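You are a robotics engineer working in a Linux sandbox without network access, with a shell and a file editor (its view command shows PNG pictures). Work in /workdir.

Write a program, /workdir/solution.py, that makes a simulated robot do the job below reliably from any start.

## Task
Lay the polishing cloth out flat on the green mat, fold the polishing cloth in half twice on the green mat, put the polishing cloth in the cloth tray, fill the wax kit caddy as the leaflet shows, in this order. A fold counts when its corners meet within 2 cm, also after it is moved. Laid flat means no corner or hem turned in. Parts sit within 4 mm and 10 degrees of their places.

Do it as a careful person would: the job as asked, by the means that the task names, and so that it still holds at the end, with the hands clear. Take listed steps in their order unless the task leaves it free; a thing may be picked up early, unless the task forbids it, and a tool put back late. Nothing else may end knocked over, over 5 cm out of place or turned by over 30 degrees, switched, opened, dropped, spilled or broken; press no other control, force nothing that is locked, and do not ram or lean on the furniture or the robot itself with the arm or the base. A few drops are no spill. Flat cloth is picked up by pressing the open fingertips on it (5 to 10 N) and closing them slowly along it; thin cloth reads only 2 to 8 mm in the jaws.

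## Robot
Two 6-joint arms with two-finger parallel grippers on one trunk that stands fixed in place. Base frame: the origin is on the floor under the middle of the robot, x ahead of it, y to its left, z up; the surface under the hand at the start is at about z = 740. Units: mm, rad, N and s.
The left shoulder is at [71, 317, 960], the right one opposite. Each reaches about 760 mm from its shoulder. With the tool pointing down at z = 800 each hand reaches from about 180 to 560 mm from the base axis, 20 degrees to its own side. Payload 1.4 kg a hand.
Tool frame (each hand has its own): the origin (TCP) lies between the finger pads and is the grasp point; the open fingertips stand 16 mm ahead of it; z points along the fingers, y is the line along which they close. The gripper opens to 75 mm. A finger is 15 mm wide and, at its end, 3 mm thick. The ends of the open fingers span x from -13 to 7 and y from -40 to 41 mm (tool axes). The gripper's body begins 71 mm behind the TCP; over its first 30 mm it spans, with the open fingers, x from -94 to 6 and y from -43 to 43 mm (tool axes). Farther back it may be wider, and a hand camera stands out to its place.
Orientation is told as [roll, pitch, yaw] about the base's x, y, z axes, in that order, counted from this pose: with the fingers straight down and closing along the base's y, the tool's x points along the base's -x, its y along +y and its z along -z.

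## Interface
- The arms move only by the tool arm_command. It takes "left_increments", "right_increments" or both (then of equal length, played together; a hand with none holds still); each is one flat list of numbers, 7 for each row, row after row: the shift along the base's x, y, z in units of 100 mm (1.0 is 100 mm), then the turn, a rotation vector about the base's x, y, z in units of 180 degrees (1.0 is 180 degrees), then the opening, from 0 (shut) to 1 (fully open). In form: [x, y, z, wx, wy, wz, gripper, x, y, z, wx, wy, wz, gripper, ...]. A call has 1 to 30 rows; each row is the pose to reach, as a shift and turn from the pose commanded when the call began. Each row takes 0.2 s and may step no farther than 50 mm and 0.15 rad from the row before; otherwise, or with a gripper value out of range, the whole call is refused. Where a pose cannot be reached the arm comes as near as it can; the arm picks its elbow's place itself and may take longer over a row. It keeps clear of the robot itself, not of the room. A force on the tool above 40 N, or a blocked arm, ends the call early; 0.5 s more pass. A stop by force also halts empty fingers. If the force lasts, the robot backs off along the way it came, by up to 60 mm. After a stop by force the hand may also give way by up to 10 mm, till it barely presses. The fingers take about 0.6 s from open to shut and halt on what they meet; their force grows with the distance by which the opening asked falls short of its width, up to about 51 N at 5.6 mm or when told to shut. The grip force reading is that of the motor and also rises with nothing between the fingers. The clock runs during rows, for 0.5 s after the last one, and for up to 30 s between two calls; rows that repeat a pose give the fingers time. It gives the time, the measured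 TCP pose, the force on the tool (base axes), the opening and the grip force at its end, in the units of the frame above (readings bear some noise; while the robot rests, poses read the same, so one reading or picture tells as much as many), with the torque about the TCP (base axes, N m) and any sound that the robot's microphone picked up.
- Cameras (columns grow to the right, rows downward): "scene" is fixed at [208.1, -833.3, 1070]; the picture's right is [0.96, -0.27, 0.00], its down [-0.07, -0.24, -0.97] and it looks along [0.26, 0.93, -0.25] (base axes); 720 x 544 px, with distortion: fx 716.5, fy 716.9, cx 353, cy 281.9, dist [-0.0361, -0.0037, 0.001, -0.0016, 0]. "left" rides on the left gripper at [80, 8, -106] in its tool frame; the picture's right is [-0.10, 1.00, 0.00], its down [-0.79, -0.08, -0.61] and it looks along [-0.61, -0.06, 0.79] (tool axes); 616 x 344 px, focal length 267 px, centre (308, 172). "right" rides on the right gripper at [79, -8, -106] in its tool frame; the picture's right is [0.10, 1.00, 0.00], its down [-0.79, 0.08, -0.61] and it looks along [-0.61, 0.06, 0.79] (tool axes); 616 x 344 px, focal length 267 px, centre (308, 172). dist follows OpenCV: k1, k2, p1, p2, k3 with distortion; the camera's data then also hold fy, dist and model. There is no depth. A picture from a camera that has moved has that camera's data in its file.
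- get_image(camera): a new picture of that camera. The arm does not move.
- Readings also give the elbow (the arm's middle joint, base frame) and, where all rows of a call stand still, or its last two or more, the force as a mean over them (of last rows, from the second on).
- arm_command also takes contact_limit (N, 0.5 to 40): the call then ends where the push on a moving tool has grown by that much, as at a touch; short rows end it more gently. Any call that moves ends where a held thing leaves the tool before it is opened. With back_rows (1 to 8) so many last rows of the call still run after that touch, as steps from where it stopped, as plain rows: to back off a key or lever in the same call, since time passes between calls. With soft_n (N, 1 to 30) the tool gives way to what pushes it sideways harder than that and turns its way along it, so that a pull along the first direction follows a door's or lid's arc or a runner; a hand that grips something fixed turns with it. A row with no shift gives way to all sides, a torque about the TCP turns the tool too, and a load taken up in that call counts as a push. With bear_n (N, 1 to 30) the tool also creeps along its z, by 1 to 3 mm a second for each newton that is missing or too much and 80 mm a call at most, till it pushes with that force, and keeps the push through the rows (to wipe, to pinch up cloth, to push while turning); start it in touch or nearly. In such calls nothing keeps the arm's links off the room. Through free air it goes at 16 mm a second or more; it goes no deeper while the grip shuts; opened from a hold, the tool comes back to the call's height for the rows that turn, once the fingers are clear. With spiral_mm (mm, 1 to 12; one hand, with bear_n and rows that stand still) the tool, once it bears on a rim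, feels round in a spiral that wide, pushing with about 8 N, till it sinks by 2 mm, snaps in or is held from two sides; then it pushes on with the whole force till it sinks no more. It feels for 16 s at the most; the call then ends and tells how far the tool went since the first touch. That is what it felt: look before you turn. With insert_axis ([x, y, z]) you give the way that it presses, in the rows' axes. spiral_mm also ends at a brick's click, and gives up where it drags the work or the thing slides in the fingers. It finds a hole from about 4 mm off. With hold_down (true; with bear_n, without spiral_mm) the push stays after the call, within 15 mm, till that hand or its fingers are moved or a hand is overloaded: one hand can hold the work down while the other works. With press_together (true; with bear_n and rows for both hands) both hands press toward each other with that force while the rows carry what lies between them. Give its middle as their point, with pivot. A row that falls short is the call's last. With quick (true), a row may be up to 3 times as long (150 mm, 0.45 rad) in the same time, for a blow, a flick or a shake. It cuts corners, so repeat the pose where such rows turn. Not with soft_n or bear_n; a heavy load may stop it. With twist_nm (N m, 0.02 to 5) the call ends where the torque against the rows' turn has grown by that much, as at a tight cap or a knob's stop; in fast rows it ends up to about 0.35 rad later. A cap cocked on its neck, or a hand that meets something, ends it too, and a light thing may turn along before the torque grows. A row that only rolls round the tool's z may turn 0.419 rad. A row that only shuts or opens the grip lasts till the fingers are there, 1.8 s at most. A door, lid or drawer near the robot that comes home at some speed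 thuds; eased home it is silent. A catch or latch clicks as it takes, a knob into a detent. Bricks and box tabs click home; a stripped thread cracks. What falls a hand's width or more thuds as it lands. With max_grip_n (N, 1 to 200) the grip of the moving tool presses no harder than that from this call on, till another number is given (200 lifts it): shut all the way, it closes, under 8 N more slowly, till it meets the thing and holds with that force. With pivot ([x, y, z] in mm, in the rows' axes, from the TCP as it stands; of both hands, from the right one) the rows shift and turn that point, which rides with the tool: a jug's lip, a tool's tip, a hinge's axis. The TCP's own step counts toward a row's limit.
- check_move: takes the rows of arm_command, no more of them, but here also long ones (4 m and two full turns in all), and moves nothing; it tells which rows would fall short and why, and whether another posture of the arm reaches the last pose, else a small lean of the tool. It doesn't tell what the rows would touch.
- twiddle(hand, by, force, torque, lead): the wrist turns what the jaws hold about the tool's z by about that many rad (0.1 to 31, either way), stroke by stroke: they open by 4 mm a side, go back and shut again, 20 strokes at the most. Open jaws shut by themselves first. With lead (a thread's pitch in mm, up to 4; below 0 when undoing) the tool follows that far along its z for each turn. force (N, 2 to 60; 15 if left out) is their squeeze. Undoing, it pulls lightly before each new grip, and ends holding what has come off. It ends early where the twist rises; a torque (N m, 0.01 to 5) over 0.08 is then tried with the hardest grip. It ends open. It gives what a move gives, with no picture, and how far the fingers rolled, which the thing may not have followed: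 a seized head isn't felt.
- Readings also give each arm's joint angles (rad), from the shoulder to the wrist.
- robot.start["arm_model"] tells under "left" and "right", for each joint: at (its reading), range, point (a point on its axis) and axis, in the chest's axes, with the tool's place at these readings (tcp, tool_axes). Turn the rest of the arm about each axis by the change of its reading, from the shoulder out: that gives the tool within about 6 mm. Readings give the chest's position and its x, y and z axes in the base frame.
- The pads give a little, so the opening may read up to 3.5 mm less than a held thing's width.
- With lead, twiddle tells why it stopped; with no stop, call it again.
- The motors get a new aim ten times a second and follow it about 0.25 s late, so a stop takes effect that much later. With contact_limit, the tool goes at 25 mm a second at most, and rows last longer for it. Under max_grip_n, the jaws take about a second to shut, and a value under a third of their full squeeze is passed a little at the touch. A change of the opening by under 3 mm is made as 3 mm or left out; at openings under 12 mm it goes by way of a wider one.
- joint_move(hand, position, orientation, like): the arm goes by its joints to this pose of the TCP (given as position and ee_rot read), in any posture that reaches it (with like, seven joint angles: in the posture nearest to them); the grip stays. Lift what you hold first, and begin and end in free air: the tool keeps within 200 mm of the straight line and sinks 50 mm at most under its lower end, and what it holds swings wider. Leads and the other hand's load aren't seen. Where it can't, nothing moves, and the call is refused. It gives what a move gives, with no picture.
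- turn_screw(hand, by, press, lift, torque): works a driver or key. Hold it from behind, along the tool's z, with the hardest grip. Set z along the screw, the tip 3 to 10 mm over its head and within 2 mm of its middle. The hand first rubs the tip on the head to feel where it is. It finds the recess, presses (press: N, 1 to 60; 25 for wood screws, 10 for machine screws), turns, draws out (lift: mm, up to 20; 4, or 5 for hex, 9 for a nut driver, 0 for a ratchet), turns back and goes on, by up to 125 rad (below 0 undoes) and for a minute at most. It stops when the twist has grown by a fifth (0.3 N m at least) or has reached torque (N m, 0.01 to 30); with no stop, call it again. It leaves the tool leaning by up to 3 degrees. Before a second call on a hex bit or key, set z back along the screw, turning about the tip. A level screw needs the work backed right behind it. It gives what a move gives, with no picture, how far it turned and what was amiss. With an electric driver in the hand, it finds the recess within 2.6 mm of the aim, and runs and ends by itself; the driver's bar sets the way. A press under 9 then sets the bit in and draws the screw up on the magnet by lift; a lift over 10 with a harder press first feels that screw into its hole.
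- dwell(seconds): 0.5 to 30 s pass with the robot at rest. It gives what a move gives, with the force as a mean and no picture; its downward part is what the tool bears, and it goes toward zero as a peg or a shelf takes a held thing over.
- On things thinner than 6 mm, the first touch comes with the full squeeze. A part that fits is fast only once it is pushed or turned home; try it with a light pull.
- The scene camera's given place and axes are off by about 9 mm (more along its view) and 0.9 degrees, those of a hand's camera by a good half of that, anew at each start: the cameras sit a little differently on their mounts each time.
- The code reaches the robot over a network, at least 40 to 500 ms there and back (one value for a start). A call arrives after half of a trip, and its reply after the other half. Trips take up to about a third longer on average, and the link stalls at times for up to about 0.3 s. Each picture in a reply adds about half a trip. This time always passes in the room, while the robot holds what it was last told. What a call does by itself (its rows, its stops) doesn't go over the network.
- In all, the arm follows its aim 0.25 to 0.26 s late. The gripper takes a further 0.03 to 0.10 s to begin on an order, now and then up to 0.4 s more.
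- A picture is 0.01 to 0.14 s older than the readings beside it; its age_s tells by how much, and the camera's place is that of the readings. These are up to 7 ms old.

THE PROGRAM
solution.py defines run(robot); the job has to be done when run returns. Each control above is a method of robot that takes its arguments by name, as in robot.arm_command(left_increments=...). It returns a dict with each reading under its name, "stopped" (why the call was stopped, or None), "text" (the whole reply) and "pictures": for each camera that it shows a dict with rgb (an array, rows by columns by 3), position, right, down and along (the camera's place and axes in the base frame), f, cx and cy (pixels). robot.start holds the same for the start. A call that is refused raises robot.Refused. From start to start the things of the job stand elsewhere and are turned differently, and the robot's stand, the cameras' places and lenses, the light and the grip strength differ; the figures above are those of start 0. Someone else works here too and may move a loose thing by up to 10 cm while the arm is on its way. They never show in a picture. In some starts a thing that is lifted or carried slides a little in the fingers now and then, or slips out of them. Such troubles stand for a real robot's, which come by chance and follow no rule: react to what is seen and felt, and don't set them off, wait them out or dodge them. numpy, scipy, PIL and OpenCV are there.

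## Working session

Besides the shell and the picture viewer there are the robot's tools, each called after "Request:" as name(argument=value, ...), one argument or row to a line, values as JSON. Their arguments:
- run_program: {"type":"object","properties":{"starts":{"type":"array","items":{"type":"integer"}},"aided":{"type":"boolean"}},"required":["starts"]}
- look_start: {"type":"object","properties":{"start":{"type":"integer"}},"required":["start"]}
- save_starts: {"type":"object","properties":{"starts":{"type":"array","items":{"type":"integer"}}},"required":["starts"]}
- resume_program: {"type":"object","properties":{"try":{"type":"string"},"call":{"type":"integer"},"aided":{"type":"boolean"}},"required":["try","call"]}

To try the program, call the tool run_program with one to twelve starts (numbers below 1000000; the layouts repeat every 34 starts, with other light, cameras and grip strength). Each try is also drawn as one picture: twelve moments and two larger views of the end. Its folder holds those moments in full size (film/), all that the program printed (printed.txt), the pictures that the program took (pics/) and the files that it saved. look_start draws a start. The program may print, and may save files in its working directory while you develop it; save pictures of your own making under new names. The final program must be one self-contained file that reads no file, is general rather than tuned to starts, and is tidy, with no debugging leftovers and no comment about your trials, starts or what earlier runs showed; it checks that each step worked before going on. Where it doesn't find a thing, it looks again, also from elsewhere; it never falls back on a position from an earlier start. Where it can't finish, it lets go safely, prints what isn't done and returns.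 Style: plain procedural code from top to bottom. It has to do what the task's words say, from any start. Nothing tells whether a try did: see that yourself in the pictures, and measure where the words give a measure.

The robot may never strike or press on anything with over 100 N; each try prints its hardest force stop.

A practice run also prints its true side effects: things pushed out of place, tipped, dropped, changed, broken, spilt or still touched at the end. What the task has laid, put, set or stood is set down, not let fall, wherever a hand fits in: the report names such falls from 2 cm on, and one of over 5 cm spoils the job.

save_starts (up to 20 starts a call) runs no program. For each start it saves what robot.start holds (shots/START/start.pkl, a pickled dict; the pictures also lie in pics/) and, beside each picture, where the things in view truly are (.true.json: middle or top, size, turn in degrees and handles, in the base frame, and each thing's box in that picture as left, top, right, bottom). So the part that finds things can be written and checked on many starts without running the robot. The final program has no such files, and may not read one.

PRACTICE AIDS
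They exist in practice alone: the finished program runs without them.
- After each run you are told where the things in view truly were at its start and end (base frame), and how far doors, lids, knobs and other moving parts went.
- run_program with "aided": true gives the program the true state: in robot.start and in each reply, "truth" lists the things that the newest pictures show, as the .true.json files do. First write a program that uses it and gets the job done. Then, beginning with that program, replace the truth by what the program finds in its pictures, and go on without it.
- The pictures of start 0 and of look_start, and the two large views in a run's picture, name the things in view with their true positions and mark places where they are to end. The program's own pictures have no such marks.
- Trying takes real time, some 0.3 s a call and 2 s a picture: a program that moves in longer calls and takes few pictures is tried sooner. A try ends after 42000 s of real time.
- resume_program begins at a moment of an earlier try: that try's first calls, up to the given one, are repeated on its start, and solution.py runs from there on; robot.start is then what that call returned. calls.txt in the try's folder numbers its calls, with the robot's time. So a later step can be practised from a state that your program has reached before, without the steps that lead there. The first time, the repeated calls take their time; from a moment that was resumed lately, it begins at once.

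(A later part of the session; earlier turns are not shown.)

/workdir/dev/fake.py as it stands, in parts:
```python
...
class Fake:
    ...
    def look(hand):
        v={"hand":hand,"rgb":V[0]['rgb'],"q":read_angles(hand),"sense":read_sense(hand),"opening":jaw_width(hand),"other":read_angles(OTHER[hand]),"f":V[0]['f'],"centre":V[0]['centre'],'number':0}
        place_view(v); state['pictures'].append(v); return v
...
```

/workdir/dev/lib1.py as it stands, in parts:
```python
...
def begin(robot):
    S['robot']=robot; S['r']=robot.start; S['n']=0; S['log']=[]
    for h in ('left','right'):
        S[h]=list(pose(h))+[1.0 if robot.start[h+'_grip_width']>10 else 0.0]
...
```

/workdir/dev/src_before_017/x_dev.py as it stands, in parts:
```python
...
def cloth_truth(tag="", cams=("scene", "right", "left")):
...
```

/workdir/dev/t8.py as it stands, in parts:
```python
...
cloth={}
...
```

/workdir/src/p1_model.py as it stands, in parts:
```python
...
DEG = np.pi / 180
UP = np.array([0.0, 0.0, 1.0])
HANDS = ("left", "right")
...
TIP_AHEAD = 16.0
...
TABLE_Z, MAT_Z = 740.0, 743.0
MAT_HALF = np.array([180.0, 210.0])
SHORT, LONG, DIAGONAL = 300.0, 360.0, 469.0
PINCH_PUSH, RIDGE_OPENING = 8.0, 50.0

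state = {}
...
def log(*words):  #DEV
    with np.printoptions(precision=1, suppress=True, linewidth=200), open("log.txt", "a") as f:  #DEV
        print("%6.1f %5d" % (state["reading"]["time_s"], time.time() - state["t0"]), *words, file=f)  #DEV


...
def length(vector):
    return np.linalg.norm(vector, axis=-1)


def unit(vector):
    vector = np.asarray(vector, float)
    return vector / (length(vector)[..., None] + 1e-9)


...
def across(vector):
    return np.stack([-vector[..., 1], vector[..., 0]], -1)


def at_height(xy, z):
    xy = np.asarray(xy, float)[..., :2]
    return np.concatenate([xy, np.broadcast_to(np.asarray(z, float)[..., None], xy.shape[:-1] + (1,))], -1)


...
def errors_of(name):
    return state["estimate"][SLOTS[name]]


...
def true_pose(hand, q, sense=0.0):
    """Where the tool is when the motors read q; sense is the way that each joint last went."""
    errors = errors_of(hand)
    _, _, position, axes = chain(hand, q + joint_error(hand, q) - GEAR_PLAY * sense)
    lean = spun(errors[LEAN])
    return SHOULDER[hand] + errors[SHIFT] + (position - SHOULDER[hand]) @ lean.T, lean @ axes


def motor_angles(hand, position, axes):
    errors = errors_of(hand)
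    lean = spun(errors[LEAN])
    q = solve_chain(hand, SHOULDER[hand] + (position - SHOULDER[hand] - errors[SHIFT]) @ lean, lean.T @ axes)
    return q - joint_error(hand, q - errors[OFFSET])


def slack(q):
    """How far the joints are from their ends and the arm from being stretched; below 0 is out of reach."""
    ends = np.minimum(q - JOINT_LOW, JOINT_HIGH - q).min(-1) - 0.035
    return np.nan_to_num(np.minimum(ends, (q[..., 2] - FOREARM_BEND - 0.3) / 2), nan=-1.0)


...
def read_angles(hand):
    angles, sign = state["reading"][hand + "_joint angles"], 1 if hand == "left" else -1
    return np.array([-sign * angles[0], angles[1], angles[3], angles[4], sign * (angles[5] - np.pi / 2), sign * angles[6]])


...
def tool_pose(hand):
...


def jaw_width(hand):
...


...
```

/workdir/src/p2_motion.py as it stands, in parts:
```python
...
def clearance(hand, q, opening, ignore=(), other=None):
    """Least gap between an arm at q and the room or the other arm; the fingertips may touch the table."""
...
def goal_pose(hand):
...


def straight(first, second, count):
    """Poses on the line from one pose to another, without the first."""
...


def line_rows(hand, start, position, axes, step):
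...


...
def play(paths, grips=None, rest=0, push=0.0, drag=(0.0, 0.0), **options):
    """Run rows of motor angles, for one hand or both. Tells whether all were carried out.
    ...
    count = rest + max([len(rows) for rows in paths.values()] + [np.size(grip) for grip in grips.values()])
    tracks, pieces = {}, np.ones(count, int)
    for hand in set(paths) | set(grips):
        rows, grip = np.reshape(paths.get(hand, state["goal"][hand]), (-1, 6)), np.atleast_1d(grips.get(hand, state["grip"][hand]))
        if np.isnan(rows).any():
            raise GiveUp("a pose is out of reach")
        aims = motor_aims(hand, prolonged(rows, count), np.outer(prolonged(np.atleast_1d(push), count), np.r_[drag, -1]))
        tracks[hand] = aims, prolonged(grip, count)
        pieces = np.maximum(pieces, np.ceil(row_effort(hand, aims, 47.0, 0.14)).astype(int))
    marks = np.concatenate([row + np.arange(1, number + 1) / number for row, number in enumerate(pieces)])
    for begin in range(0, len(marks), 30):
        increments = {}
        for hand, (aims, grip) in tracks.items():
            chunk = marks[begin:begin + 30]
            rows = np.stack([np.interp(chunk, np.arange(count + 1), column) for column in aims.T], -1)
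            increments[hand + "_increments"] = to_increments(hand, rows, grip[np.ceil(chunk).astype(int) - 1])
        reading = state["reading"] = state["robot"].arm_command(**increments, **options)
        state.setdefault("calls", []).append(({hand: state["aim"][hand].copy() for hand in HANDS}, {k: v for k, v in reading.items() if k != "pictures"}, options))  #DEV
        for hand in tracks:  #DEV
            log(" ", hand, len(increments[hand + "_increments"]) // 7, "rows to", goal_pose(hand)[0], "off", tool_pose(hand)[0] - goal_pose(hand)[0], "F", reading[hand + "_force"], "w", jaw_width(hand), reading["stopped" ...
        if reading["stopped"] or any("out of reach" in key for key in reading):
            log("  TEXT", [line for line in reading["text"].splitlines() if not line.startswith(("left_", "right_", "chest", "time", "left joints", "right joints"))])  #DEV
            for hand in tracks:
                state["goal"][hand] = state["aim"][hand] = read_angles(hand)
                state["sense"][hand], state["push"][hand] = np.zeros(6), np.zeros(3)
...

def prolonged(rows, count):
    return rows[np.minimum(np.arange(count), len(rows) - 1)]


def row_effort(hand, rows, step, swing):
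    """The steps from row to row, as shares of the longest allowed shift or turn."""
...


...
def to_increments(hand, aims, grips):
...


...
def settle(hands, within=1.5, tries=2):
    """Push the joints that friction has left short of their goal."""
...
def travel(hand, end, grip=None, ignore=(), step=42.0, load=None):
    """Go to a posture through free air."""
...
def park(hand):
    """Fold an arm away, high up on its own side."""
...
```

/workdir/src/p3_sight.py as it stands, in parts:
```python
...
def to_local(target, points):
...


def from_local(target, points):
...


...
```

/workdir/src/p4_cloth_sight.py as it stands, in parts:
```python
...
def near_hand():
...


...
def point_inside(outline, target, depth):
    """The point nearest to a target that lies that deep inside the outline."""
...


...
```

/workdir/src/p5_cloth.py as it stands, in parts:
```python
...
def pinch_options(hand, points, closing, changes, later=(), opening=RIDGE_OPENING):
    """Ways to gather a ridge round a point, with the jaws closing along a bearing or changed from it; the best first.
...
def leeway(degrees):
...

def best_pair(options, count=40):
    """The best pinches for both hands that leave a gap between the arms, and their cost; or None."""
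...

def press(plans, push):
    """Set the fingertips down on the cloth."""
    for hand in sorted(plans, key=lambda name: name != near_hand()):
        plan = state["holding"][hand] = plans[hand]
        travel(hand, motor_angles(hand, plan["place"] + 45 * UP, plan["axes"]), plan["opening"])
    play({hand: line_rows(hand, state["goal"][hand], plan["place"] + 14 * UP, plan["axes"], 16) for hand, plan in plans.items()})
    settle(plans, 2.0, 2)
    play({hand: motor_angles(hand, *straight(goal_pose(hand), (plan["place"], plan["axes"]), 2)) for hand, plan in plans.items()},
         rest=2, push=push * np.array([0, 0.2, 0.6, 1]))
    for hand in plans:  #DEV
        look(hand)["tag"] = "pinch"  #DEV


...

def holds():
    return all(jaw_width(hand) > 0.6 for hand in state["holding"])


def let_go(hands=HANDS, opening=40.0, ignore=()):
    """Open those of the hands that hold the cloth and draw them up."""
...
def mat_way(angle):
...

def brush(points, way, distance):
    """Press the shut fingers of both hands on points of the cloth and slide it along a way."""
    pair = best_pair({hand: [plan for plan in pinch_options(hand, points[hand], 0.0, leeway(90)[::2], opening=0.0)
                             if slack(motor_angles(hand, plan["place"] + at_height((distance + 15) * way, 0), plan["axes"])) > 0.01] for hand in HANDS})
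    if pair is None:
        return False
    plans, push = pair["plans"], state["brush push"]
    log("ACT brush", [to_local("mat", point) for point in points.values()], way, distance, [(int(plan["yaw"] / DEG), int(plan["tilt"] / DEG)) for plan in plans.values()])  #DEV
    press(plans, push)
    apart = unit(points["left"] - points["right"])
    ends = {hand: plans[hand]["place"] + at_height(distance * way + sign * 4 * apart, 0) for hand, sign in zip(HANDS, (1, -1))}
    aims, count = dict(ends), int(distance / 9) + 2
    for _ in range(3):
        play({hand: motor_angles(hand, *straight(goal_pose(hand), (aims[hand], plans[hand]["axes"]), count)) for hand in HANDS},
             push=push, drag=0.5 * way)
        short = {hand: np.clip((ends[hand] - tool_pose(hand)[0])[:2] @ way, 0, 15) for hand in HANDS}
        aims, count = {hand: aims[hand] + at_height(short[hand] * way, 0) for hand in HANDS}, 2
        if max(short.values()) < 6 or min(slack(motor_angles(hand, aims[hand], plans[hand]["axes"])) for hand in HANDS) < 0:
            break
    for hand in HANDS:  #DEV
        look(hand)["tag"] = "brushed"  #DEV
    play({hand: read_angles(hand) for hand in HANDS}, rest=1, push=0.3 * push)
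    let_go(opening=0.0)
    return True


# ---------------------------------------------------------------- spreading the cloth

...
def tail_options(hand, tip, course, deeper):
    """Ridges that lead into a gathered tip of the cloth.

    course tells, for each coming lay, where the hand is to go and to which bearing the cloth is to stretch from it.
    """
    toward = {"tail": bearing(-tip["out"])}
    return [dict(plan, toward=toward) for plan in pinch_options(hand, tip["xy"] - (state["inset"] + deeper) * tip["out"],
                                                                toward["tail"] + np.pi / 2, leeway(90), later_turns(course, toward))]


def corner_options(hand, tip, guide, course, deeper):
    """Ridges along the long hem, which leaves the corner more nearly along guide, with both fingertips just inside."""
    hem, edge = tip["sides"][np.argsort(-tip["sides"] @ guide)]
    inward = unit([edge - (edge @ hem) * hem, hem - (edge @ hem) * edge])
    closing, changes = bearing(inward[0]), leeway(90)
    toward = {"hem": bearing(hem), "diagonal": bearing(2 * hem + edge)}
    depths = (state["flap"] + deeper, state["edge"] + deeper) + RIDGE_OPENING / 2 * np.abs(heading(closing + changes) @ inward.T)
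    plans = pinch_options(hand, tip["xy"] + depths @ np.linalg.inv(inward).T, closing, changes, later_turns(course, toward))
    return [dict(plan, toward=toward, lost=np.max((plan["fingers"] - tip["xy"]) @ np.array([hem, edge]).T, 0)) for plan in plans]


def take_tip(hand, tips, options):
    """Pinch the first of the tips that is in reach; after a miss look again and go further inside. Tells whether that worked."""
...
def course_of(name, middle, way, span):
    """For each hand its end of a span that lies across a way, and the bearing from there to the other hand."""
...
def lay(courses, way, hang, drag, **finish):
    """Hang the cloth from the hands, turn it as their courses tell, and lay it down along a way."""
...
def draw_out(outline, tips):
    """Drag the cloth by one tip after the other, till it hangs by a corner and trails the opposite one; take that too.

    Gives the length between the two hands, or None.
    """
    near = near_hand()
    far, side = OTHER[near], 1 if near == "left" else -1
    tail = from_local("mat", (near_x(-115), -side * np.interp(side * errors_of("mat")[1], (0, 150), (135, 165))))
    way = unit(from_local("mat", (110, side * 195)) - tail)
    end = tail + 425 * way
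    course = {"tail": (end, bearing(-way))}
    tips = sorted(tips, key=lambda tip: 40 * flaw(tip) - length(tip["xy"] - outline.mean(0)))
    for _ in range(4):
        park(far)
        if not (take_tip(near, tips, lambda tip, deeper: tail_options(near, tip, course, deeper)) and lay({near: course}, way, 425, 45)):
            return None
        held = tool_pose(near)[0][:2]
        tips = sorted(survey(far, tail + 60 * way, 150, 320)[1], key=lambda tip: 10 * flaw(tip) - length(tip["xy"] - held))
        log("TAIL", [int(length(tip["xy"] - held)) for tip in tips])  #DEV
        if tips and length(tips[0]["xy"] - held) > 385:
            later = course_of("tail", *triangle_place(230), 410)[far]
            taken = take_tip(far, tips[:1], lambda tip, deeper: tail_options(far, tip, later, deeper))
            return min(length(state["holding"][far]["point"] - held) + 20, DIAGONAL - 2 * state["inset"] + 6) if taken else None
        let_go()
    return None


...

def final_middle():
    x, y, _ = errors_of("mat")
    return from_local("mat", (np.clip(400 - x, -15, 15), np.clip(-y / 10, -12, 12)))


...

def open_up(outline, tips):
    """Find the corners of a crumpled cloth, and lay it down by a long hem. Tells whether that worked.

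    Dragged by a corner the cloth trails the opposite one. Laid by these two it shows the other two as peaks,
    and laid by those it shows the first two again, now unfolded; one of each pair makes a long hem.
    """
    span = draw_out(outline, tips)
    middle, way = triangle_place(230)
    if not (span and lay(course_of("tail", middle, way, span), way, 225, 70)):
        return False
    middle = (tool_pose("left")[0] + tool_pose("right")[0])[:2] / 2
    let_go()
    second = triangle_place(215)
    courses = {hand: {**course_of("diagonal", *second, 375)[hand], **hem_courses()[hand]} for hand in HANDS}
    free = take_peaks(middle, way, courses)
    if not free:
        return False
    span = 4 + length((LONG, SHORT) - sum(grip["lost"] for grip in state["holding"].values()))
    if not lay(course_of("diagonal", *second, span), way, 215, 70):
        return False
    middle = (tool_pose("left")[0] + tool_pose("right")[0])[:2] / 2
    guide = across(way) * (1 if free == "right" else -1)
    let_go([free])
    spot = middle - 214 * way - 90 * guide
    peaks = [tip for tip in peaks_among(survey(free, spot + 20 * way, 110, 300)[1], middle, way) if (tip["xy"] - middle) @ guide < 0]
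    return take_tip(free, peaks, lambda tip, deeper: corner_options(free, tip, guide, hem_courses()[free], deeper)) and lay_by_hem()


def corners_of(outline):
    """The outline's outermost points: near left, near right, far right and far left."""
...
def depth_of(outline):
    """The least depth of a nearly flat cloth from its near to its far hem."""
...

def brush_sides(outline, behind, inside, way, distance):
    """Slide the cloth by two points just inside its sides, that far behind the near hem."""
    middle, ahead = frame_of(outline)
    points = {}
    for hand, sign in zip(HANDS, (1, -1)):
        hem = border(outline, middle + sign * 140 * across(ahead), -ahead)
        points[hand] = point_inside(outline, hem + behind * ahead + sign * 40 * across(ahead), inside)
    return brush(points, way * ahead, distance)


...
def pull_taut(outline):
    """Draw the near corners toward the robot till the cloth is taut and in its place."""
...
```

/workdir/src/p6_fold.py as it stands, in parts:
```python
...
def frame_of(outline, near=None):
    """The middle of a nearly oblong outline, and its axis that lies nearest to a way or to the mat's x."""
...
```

```bash
cd /workdir; mkdir -p dev/old/v4; cp src/p[1-6]*.py dev/old/v4/
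python3 - <<'E'
import re
p='/workdir/src/p2_motion.py'; s=open(p).read()
s=s.replace("""        pieces = np.maximum(pieces, np.ceil(row_effort(hand, aims, 47.0, 0.14)).astype(int))
""","""        fine = row_effort(hand, between(aims, np.arange(4 * count + 1) / 4), 46.0, 0.138).reshape(count, 4)
        pieces = np.maximum(pieces, np.ceil(4 * fine.max(1)).astype(int))
""")
s=s.replace("""            rows = np.stack([np.interp(chunk, np.arange(count + 1), column) for column in aims.T], -1)
            increments[hand + "_increments"] = to_increments(hand, rows, grip[np.ceil(chunk).astype(int) - 1])
""","""            increments[hand + "_increments"] = to_increments(hand, between(aims, chunk), grip[np.ceil(chunk - 1e-9).astype(int) - 1])
""")
s=s.replace("""def prolonged(rows, count):""","""def between(rows, marks):
    return np.stack([np.interp(marks, np.arange(len(rows)), column) for column in rows.T], -1)


def prolonged(rows, count):""")
open(p,'w').write(s)

p='/workdir/src/p5_cloth.py'; s=open(p).read()
a=s.index('def press(plans, push):'); b=s.index('def holds():')
s=s[:a]+'''def press(plans, push, within=9.0):
    """Set the fingertips down on the cloth, and once more if they come to stand too far from their places."""
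    for hand in sorted(plans, key=lambda name: name != near_hand()):
        plan = state["holding"][hand] = plans[hand]
        if length(goal_pose(hand)[0] - plan["place"]) > 45:
            travel(hand, motor_angles(hand, plan["place"] + 45 * UP, plan["axes"]), plan["opening"])
    aims = {hand: plan["place"] for hand, plan in plans.items()}
    for _ in range(2):
        play({hand: line_rows(hand, state["goal"][hand], aim + 14 * UP, plans[hand]["axes"], 16) for hand, aim in aims.items()})
        settle(aims, 1.5, 2)
        play({hand: motor_angles(hand, *straight(goal_pose(hand), (aim, plans[hand]["axes"]), 2)) for hand, aim in aims.items()},
             rest=2, push=push * np.array([0, 0.2, 0.6, 1]))
        misses = {hand: at_height(tool_pose(hand)[0] - plans[hand]["place"], 0) for hand in aims}
        aims = {hand: aims[hand] - 0.6 * miss for hand, miss in misses.items() if length(miss) > within}
        if not aims:
            break
    for hand in plans:  #DEV
        look(hand)["tag"] = "pinch"  #DEV


def gather(hands, push):
    """Close the pressing fingers slowly along the cloth."""
    postures = {hand: state["goal"][hand] for hand in hands}
    for _ in range(3):
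        if play(postures, {hand: np.linspace(jaw_width(hand), 0, max(int(jaw_width(hand) / 3.9), 1) + 1)[1:] for hand in hands}, rest=2, push=push):
            break
    return postures


def pinch(plans, lift=25.0, within=9.0, push=PINCH_PUSH):
    """Gather a ridge and lift it a little. Tells whether every hand holds cloth."""
    press(plans, push, within)
    poses = {hand: true_pose(hand, q) for hand, q in gather(plans, push).items()}
    play({hand: motor_angles(hand, place + np.outer([0, 0.4, 1], lift * UP), axes) for hand, (place, axes) in poses.items()})
    for hand in plans:  #DEV
        look(hand)["tag"] = "lifted"  #DEV
    log("PINCHED", [(hand, jaw_width(hand), int(plan["change"] / DEG), int(plan["yaw"] / DEG), int(plan["tilt"] / DEG)) for hand, plan in plans.items()])  #DEV
    return holds()


def slide_pressing(shifts, push):
    """Slide the pressing fingertips along the mat, making up for what friction holds them back, and ease off."""
    poses = {hand: goal_pose(hand) for hand in shifts}
    way = unit(sum(shifts.values()))
    aims = {hand: poses[hand][0] + at_height(shift, 0) for hand, shift in shifts.items()}
    ends, count = dict(aims), int(max(length(shift) for shift in shifts.values()) / 9) + 2
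    for _ in range(3):
        rows = {hand: motor_angles(hand, *straight(goal_pose(hand), (aim, poses[hand][1]), count)) for hand, aim in aims.items()}
        if min(slack(q).min() for q in rows.values()) < 0 or not play(rows, push=push, drag=0.8 * way):
            break
        short = {hand: np.clip((end - tool_pose(hand)[0])[:2] @ way, 0, 12) for hand, end in ends.items()}
        aims, count = {hand: aim + at_height(short[hand] * way, 0) for hand, aim in aims.items()}, 2
        if max(short.values()) < 4:
            break
    for hand in shifts:  #DEV
        look(hand)["tag"] = "slid"  #DEV
    play({hand: read_angles(hand) for hand in shifts}, rest=1, push=0.3 * push)


'''+s[b:]
a=s.index('def brush(points, way, distance):'); b=s.index('# ---------------------------------------------------------------- spreading the cloth')
s=s[:a]+'''def brush(points, shifts):
    """Press the shut fingers of both hands on points of the cloth and slide them. Tells whether that was in reach."""
    options = {}
    for hand in HANDS:
        plans = pinch_options(hand, points[hand], 0.0, leeway(90)[::2], opening=0.0)
        if not plans:
            return False
        beyond = at_height(shifts[hand] + 12 * unit(shifts[hand]), 0)
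        ends = motor_angles(hand, np.array([plan["place"] for plan in plans]) + beyond, np.array([plan["axes"] for plan in plans]))
        gaps = clearance(hand, ends, 8.0, ("arm",))
        options[hand] = sorted((dict(plan, cost=plan["cost"] + max(40 - gap, 0) / 25) for plan, end, gap in zip(plans, ends, gaps)
                                if slack(end) > 0.01 and gap > 12), key=lambda plan: plan["cost"])
    pair = best_pair(options)
    if pair is None:
        return False
    log("ACT brush", [to_local("mat", point) for point in points.values()], shifts, [(int(plan["yaw"] / DEG), int(plan["tilt"] / DEG)) for plan in pair["plans"].values()])  #DEV
    press(pair["plans"], BRUSH_PUSH)
    slide_pressing(shifts, BRUSH_PUSH)
    let_go(opening=0.0)
    return True


'''+s[b:]
s=s.replace('''    for _ in range(4):
        park(far)
''','''    for least in (420, 385, 385, 385):
        park(far)
''').replace('''length(tips[0]["xy"] - held) > 385:''','''length(tips[0]["xy"] - held) > least:''')
s=s.replace('state["inset"]','TIP_INSET').replace('state["flap"] + deeper, state["edge"] + deeper','FLAP + deeper, EDGE + deeper')
a=s.index('def final_middle():'); b=s.index('def open_up(outline, tips):')
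s=s[:a]+'''def nearest_hem():
    """The mat's x nearest to the robot at which the flat cloth may begin."""
    return max(215 - errors_of("mat")[0], 3 - MAT_HALF[0])


def hem_courses(span=LONG - 20):
    x, y, _ = errors_of("mat")
    return course_of("hem", from_local("mat", (-40 - 0.15 * x, np.clip(-y / 10, -12, 12))), -mat_way(0), span)


def lay_by_hem():
    """Lay the cloth toward the robot by the ends of a long hem.

    The hands back up as they come down, so that the hem falls outward; then they spread their ridges and draw the cloth taut.
    """
    span = LONG + 4 - sum(grip["lost"][0] for grip in state["holding"].values())
    if not lay(hem_courses(span), -mat_way(0), SHORT - FLAP - RIDGE_OPENING, 70, finish=state["finish"]):
        return False
    way, back = -mat_way(0), state["finish"][-1][0]
    poses = {hand: goal_pose(hand) for hand in HANDS}
    ends = {hand: (at_height(place[:2] + RIDGE_OPENING / 2 * way, MAT_Z + 3 - TIP_AHEAD * axes[2, 2]), axes) for hand, (place, axes) in poses.items()}
    play({hand: state["goal"][hand] for hand in HANDS}, rest=1, push=BRUSH_PUSH * np.array([0.5, 1]))
    play({hand: motor_angles(hand, *straight(poses[hand], ends[hand], 8)) for hand in HANDS},
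         {hand: np.linspace(0, RIDGE_OPENING, 9)[1:] for hand in HANDS}, push=BRUSH_PUSH)
    cloth_truth("spread")  #DEV
    room = min(to_local("mat", place)[0] for place, _ in ends.values()) - RIDGE_OPENING / 2 - FLAP - nearest_hem()
    slide_pressing({hand: np.clip(room, 5, back + 32) * way - sign * 4 * across(way) for hand, sign in zip(HANDS, (1, -1))}, BRUSH_PUSH)
    return True


'''+s[b:]
a=s.index('def brush_sides(outline')
s=s[:a]+'''def pull_taut(outline, way):
    """Slide the near (-1) or the far (1) corners outward, till the cloth is taut and on the mat. Tells whether that was in reach."""
    corners, ahead = corners_of(outline), frame_of(outline)[1]
    local = to_local("mat", corners)
    room = (local[:2, 0].min() - nearest_hem() if way < 0 else MAT_HALF[0] - local[2:, 0].max()) + 8
    off_mat = np.max(-way * local[:, 0]) - MAT_HALF[0] + 8
    distance = min(SHORT - depth_of(outline) + max(off_mat, 12), room, 100)
    aside = np.clip(0, -MAT_HALF[1] + 6 - local[:, 1].min(), MAT_HALF[1] - 6 - local[:, 1].max())
    for short in np.arange(0, 100, 35):
        points = {hand: point_inside(outline, corner - way * short * ahead, 14) for hand, corner in zip(HANDS, corners[[0, 1] if way < 0 else [3, 2]])}
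        if distance > 8 and brush(points, {hand: way * distance * ahead + (aside + sign * 6) * across(ahead) for hand, sign in zip(HANDS, (1, -1))}):
            return True
    return False


def roomier_way(outline):
    x = to_local("mat", corners_of(outline))[:, 0]
    return -1 if x[:2].min() - nearest_hem() > MAT_HALF[0] - x[2:].max() else 1


def lay_again(outline, tips):
    """Take a nearly flat cloth by its near corners and lay it afresh. Tells whether that worked."""
    ahead = frame_of(outline)[1]
    for hand, corner, guide in zip(HANDS, corners_of(outline), (-across(ahead), across(ahead))):
        near = [tip for tip in tips if length(tip["xy"] - corner) < 45] or [{"xy": corner, "sides": np.array([guide, ahead])}]
        if not take_tip(hand, near, lambda tip, deeper: corner_options(hand, tip, guide, hem_courses()[hand], deeper)):
            return False
    return lay_by_hem()
'''
open(p,'w').write(s)
p='/workdir/src/p1_model.py'; s=open(p).read()
s=s.replace("PINCH_PUSH, RIDGE_OPENING = 8.0, 50.0","PINCH_PUSH, BRUSH_PUSH, RIDGE_OPENING = 8.0, 5.0, 48.0\nTIP_INSET, FLAP, EDGE = 30.0, 14.0, 11.0")
open(p,'w').write(s)
E
cat dev/t8.py dev/fake.py | cut -c1-200
```

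```text
# dry run of the cloth steps with an ideal cloth
from fake import *
import multiprocessing as mp, traceback
def poly(c):
    c=np.array(list(c)+[c[0]],float)
    if cv2.contourArea(c.astype(np.float32),True)<0: c=c[::-1]
    return np.vstack([np.linspace(a,b,int(length(b-a)/2),endpoint=False) for a,b in zip(c,c[1:])])
def oblong(c,u,w,l): return poly([c+a*u*w/2+b*across(u)*l/2 for a,b in ((1,1),(1,-1),(-1,-1),(-1,1))])
cloth={}
def setup(lay,seed=0):
    fake_world(lay); params(int(os.environ.get('K',0))); S.cloth_truth=lambda *a:None; lines=[]; S.log=lambda *w: lines.append(w)
    rng=np.random.default_rng(seed)
    S.cloth_outline=lambda v: cloth['o']; S.bare_share=lambda *a:1.0
    S.hem_trace=lambda v,tip,side: 1.0+(tip['xy'][1]<cloth['o'].mean(0)[1])*float(os.environ.get('RIGHT',0))
    orig=S.__dict__.setdefault('_lift',S.lift_and_lay); ostops=S.__dict__.setdefault('_stops',S.laying_stops)
    def stops(ends,axes,way,hang,drag,**k):
        cloth.update(way=way,hang=hang); return ostops(ends,axes,way,hang,drag,**k)
    def lift(st,axes):
        r=orig(st,axes); way,hang=cloth['way'],cloth['hang']; n=across(way); m=np.mean([goal_pose(h)[0][:2] for h in axes],0); d=rng.normal(0,NOISE,2)
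        if hang==425: cloth['o']=poly([m+30*way,m-280*way+70*n,m-435*way+d,m-300*way-70*n])
        elif hang==225: cloth['o']=poly([m+234*n,m-230*way+42*n+d,m-195*way+d,m-230*way-42*n+d,m-234*n])
        elif hang==215: cloth['o']=poly([m+234*n,m-214*way+94*n+d,m-140*way+d,m-214*way-94*n+d,m-234*n])
        elif hang==125: cloth['o']=oblong(m-55*way,way,156,358)
        elif hang==158: cloth['o']=oblong(m-70*way,way,180,156)
        else: cloth['o']=oblong(m-125*way,way,270,358)
        return r
    S.laying_stops=stops; S.lift_and_lay=lift
    return lines
NOISE=float(os.environ.get('NOISE',0))
def fmt(lines):
    out=''
    for w in lines:
        if w[0].startswith(('ACT f','ACT l','ACT b','ACT s')): out+='\n    '+str([np.round(x,1).tolist() if isinstance(x,(float,np.ndarray)) else np.round(x).tolist() if isinstance(x,list) else x for 
        elif w[0]=='PINCHED': out+=' P'+str([(h[0],c,y,t) for h,_,c,y,t in w[1]])
        elif w[0]=='LAY': out+=' LAY'
        elif w[0]=='SURVEY' and w[3]>1: out+=' V%d'%w[3]
        elif w[0]=='shifts' and np.any(w[1]): out+=' sh'+str(np.array(w[1]).astype(int).tolist())
        elif w[0]=='GAP' and w[1]<15: out+=' GAP%d'%w[1]
        elif w[0]=='BEYOND' and not out.endswith('BEYOND'): out+=' BEYOND'
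    return out.replace("'",'').replace(', ',',')
def one(lay):
    lines=setup(lay,int(os.environ.get('SEED',0))+lay); m=errors_of('mat')[:2]; t=time.time(); res=[]
    only=os.environ.get('ONLY','open,unroll,far,pull,fold1,fold2,stow').split(',')
    def attempt(name,f):
        if name not in only: return
        try: r=f()
        except GiveUp as e: r='FAIL %s'%e
        except Exception: r=traceback.format_exc()
        try: let_go()
        except GiveUp as e: r='FAIL2 %s'%e; state['holding'].clear()
        if r!=True: res.append((name,r))
        survey_cloth()
    cloth['o']=poly(from_local('mat',[[-90,0],[0,90],[80,10],[10,-100]]))
    attempt('open',lambda:open_up(*survey_cloth()))
    u=mat_way(0); c=final_middle()
    attempt('unroll',lambda:unroll(oblong(c+15*u,u,270,358),70))
    attempt('far',lambda:unroll(oblong(c,u,270,358),300))
    attempt('pull',lambda:pull_taut(oblong(c+25*u,u,250,358)))
    if 'fold1' in only:
        t0=time.time(); place,way=strip_place(); res.append('plan %.0fs'%(time.time()-t0))
    attempt('fold1',lambda:fold_lengthwise(oblong(c,u,298,356),place,way))
    attempt('fold2',lambda:fold_crosswise(cloth['o'],way))
    attempt('stow',lambda:stow(cloth['o']))
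    return '%d %s %s sim %.0f cpu %.0f %s'%(lay,m,res,state['robot'].t,time.time()-t,fmt(lines))
if __name__=='__main__':
    with mp.Pool(2) as P:
        for r in P.imap(one,[int(a) for a in sys.argv[1:]]): print(r,flush=True)
# a kinematic stand-in for the robot: checks rows and lets plans be tried without the simulator
from load import *
class Refused(Exception): pass
class Fake:
    Refused=Refused
    def __init__(s,start):
        s.start=start; s.t=0; s.pose={h:chain(h,state['aim'][h])[2:] for h in HANDS}; s.w={h:75. for h in HANDS}; s.calls=0
    def reading(s):
        r={'stopped':None,'text':'','time_s':s.t}
        for h in HANDS:
            q=solve_chain(h,*s.pose[h]); sg=1 if h=='left' else -1
            assert not np.isnan(q).any()
            q=q-FRICTION_LAG*state['sense'][h]-yielding(h,state['goal'][h],state['push'][h])
            r[h+'_joint angles']=[-sg*q[0],q[1],0,q[2],q[3],sg*q[4]+np.pi/2,sg*q[5]]; r[h+'_grip_width']=max(s.w[h],2.5); r[h+'_force']=[0,0,0]
        return r
    def arm_command(s,**k):
        for h in HANDS:
            if h+'_increments' in k:
                rows=np.reshape(k[h+'_increments'],(-1,7)); assert len(rows)<=30
                p0,R0=s.pose[h]; p,R=p0,R0
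                for r in rows:
                    p2=p0+r[:3]*100; R2=spun(r[3:6]*np.pi)@R0
                    if length(p2-p)>50 or length(turn_between(R,R2))>0.15: raise Refused('step')
                    p,R=p2,R2
                s.pose[h]=(p,R); s.w[h]=rows[-1,6]*75; n=len(rows)
        s.t+=0.2*n+0.8; s.calls+=1
        return s.reading()
    def dwell(s,seconds): return s.reading()
    def get_image(s,camera): return {'pictures':{},'truth':[]}
def fake_world(lay,base='006_start3'):
    V=load(base)
    start=pickle.load(open(f'/workdir/shots/{lay}/start.pkl','rb'))
    start['truth']=[{'name':k,'centre':v} for k,v in LAYOUTS[lay].items() if k!='caddy yaw']
    state['holding']={}; state['pictures']=[]; state['push']={h:np.zeros(3) for h in HANDS}; state['layout']=lay
    errors_of('mat')[:]=[*(np.array(LAYOUTS[lay]['cloth tray'])+(0,355)),0]
    for h,sg in (('left',1),('right',-1)):
        state['goal'][h]=state['aim'][h]=np.array([sg*0.75,-0.15,1.65,1.35,0,0]); state['sense'][h]=np.zeros(6)
    state['robot']=Fake(start); state['reading']=state['robot'].reading(); state['parts']={}; state['fixtures']={}
    true_room(); state['floor']=870
    def look(hand):
        v={"hand":hand,"rgb":V[0]['rgb'],"q":read_angles(hand),"sense":read_sense(hand),"opening":jaw_width(hand),"other":read_angles(OTHER[hand]),"f":V[0]['f'],"centre":V[0]['centre'],'number':0}
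        place_view(v); state['pictures'].append(v); return v
    S.look=look; S.register_on_mat=lambda *a:True
```

```bash
cd /workdir; grep -n "^def " src/p5_cloth.py | cut -c1-110; grep -n "BRUSH_PUSH\b" src/p1_model.py; grep -n "def between" src/p2_motion.py; grep -n 'state\["' src/p5_cloth.py | grep -v 'holding\|goal\|grip"' | cut -c1-160
```

```text
3:def pinch_options(hand, points, closing, changes, later=(), opening=RIDGE_OPENING):
30:def leeway(degrees):
34:def best_pair(options, count=40):
45:def press(plans, push, within=9.0):
65:def gather(hands, push):
74:def pinch(plans, lift=25.0, within=9.0, push=PINCH_PUSH):
85:def slide_pressing(shifts, push):
104:def holds():
108:def let_go(hands=HANDS, opening=40.0, ignore=()):
122:def mat_way(angle):
126:def laying_stops(ends, axes, way, hang, drag, finish=((9, 26), (0, 5))):
143:def lift_and_lay(stops, axes):
156:def brush(points, shifts):
180:def flaw(tip):
185:def later_turns(course, toward):
189:def tail_options(hand, tip, course, deeper):
199:def corner_options(hand, tip, guide, course, deeper):
210:def take_tip(hand, tips, options):
229:def course_of(name, middle, way, span):
235:def lay(courses, way, hang, drag, **finish):
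246:def near_x(least):
251:def triangle_place(depth):
258:def draw_out(outline, tips):
285:def peaks_among(tips, middle, way):
291:def take_peaks(middle, way, courses):
320:def nearest_hem():
325:def hem_courses(span=LONG - 20):
330:def lay_by_hem():
350:def open_up(outline, tips):
378:def corners_of(outline):
385:def lies_flat(outline):
393:def depth_of(outline):
399:def pull_taut(outline, way):
414:def roomier_way(outline):
419:def lay_again(outline, tips):
51:PINCH_PUSH, BRUSH_PUSH, RIDGE_OPENING = 8.0, 5.0, 48.0
141:def between(rows, marks):
336:    if not lay(hem_courses(span), -mat_way(0), SHORT - FLAP - RIDGE_OPENING, 70, finish=state["finish"]):
338:    way, back = -mat_way(0), state["finish"][-1][0]
```

```bash
cd /workdir; ls; wc -l src/*.py | grep -v x_layouts
```

```text
__pycache__
dev
pics
runs
shots
solution.py
src
start0
view
   254 src/p1_model.py
   365 src/p2_motion.py
   345 src/p3_sight.py
   126 src/p4_cloth_sight.py
   427 src/p5_cloth.py
   201 src/p6_fold.py
    47 src/x_dev.py
    15 src/x_resume.py
  1783 total
```

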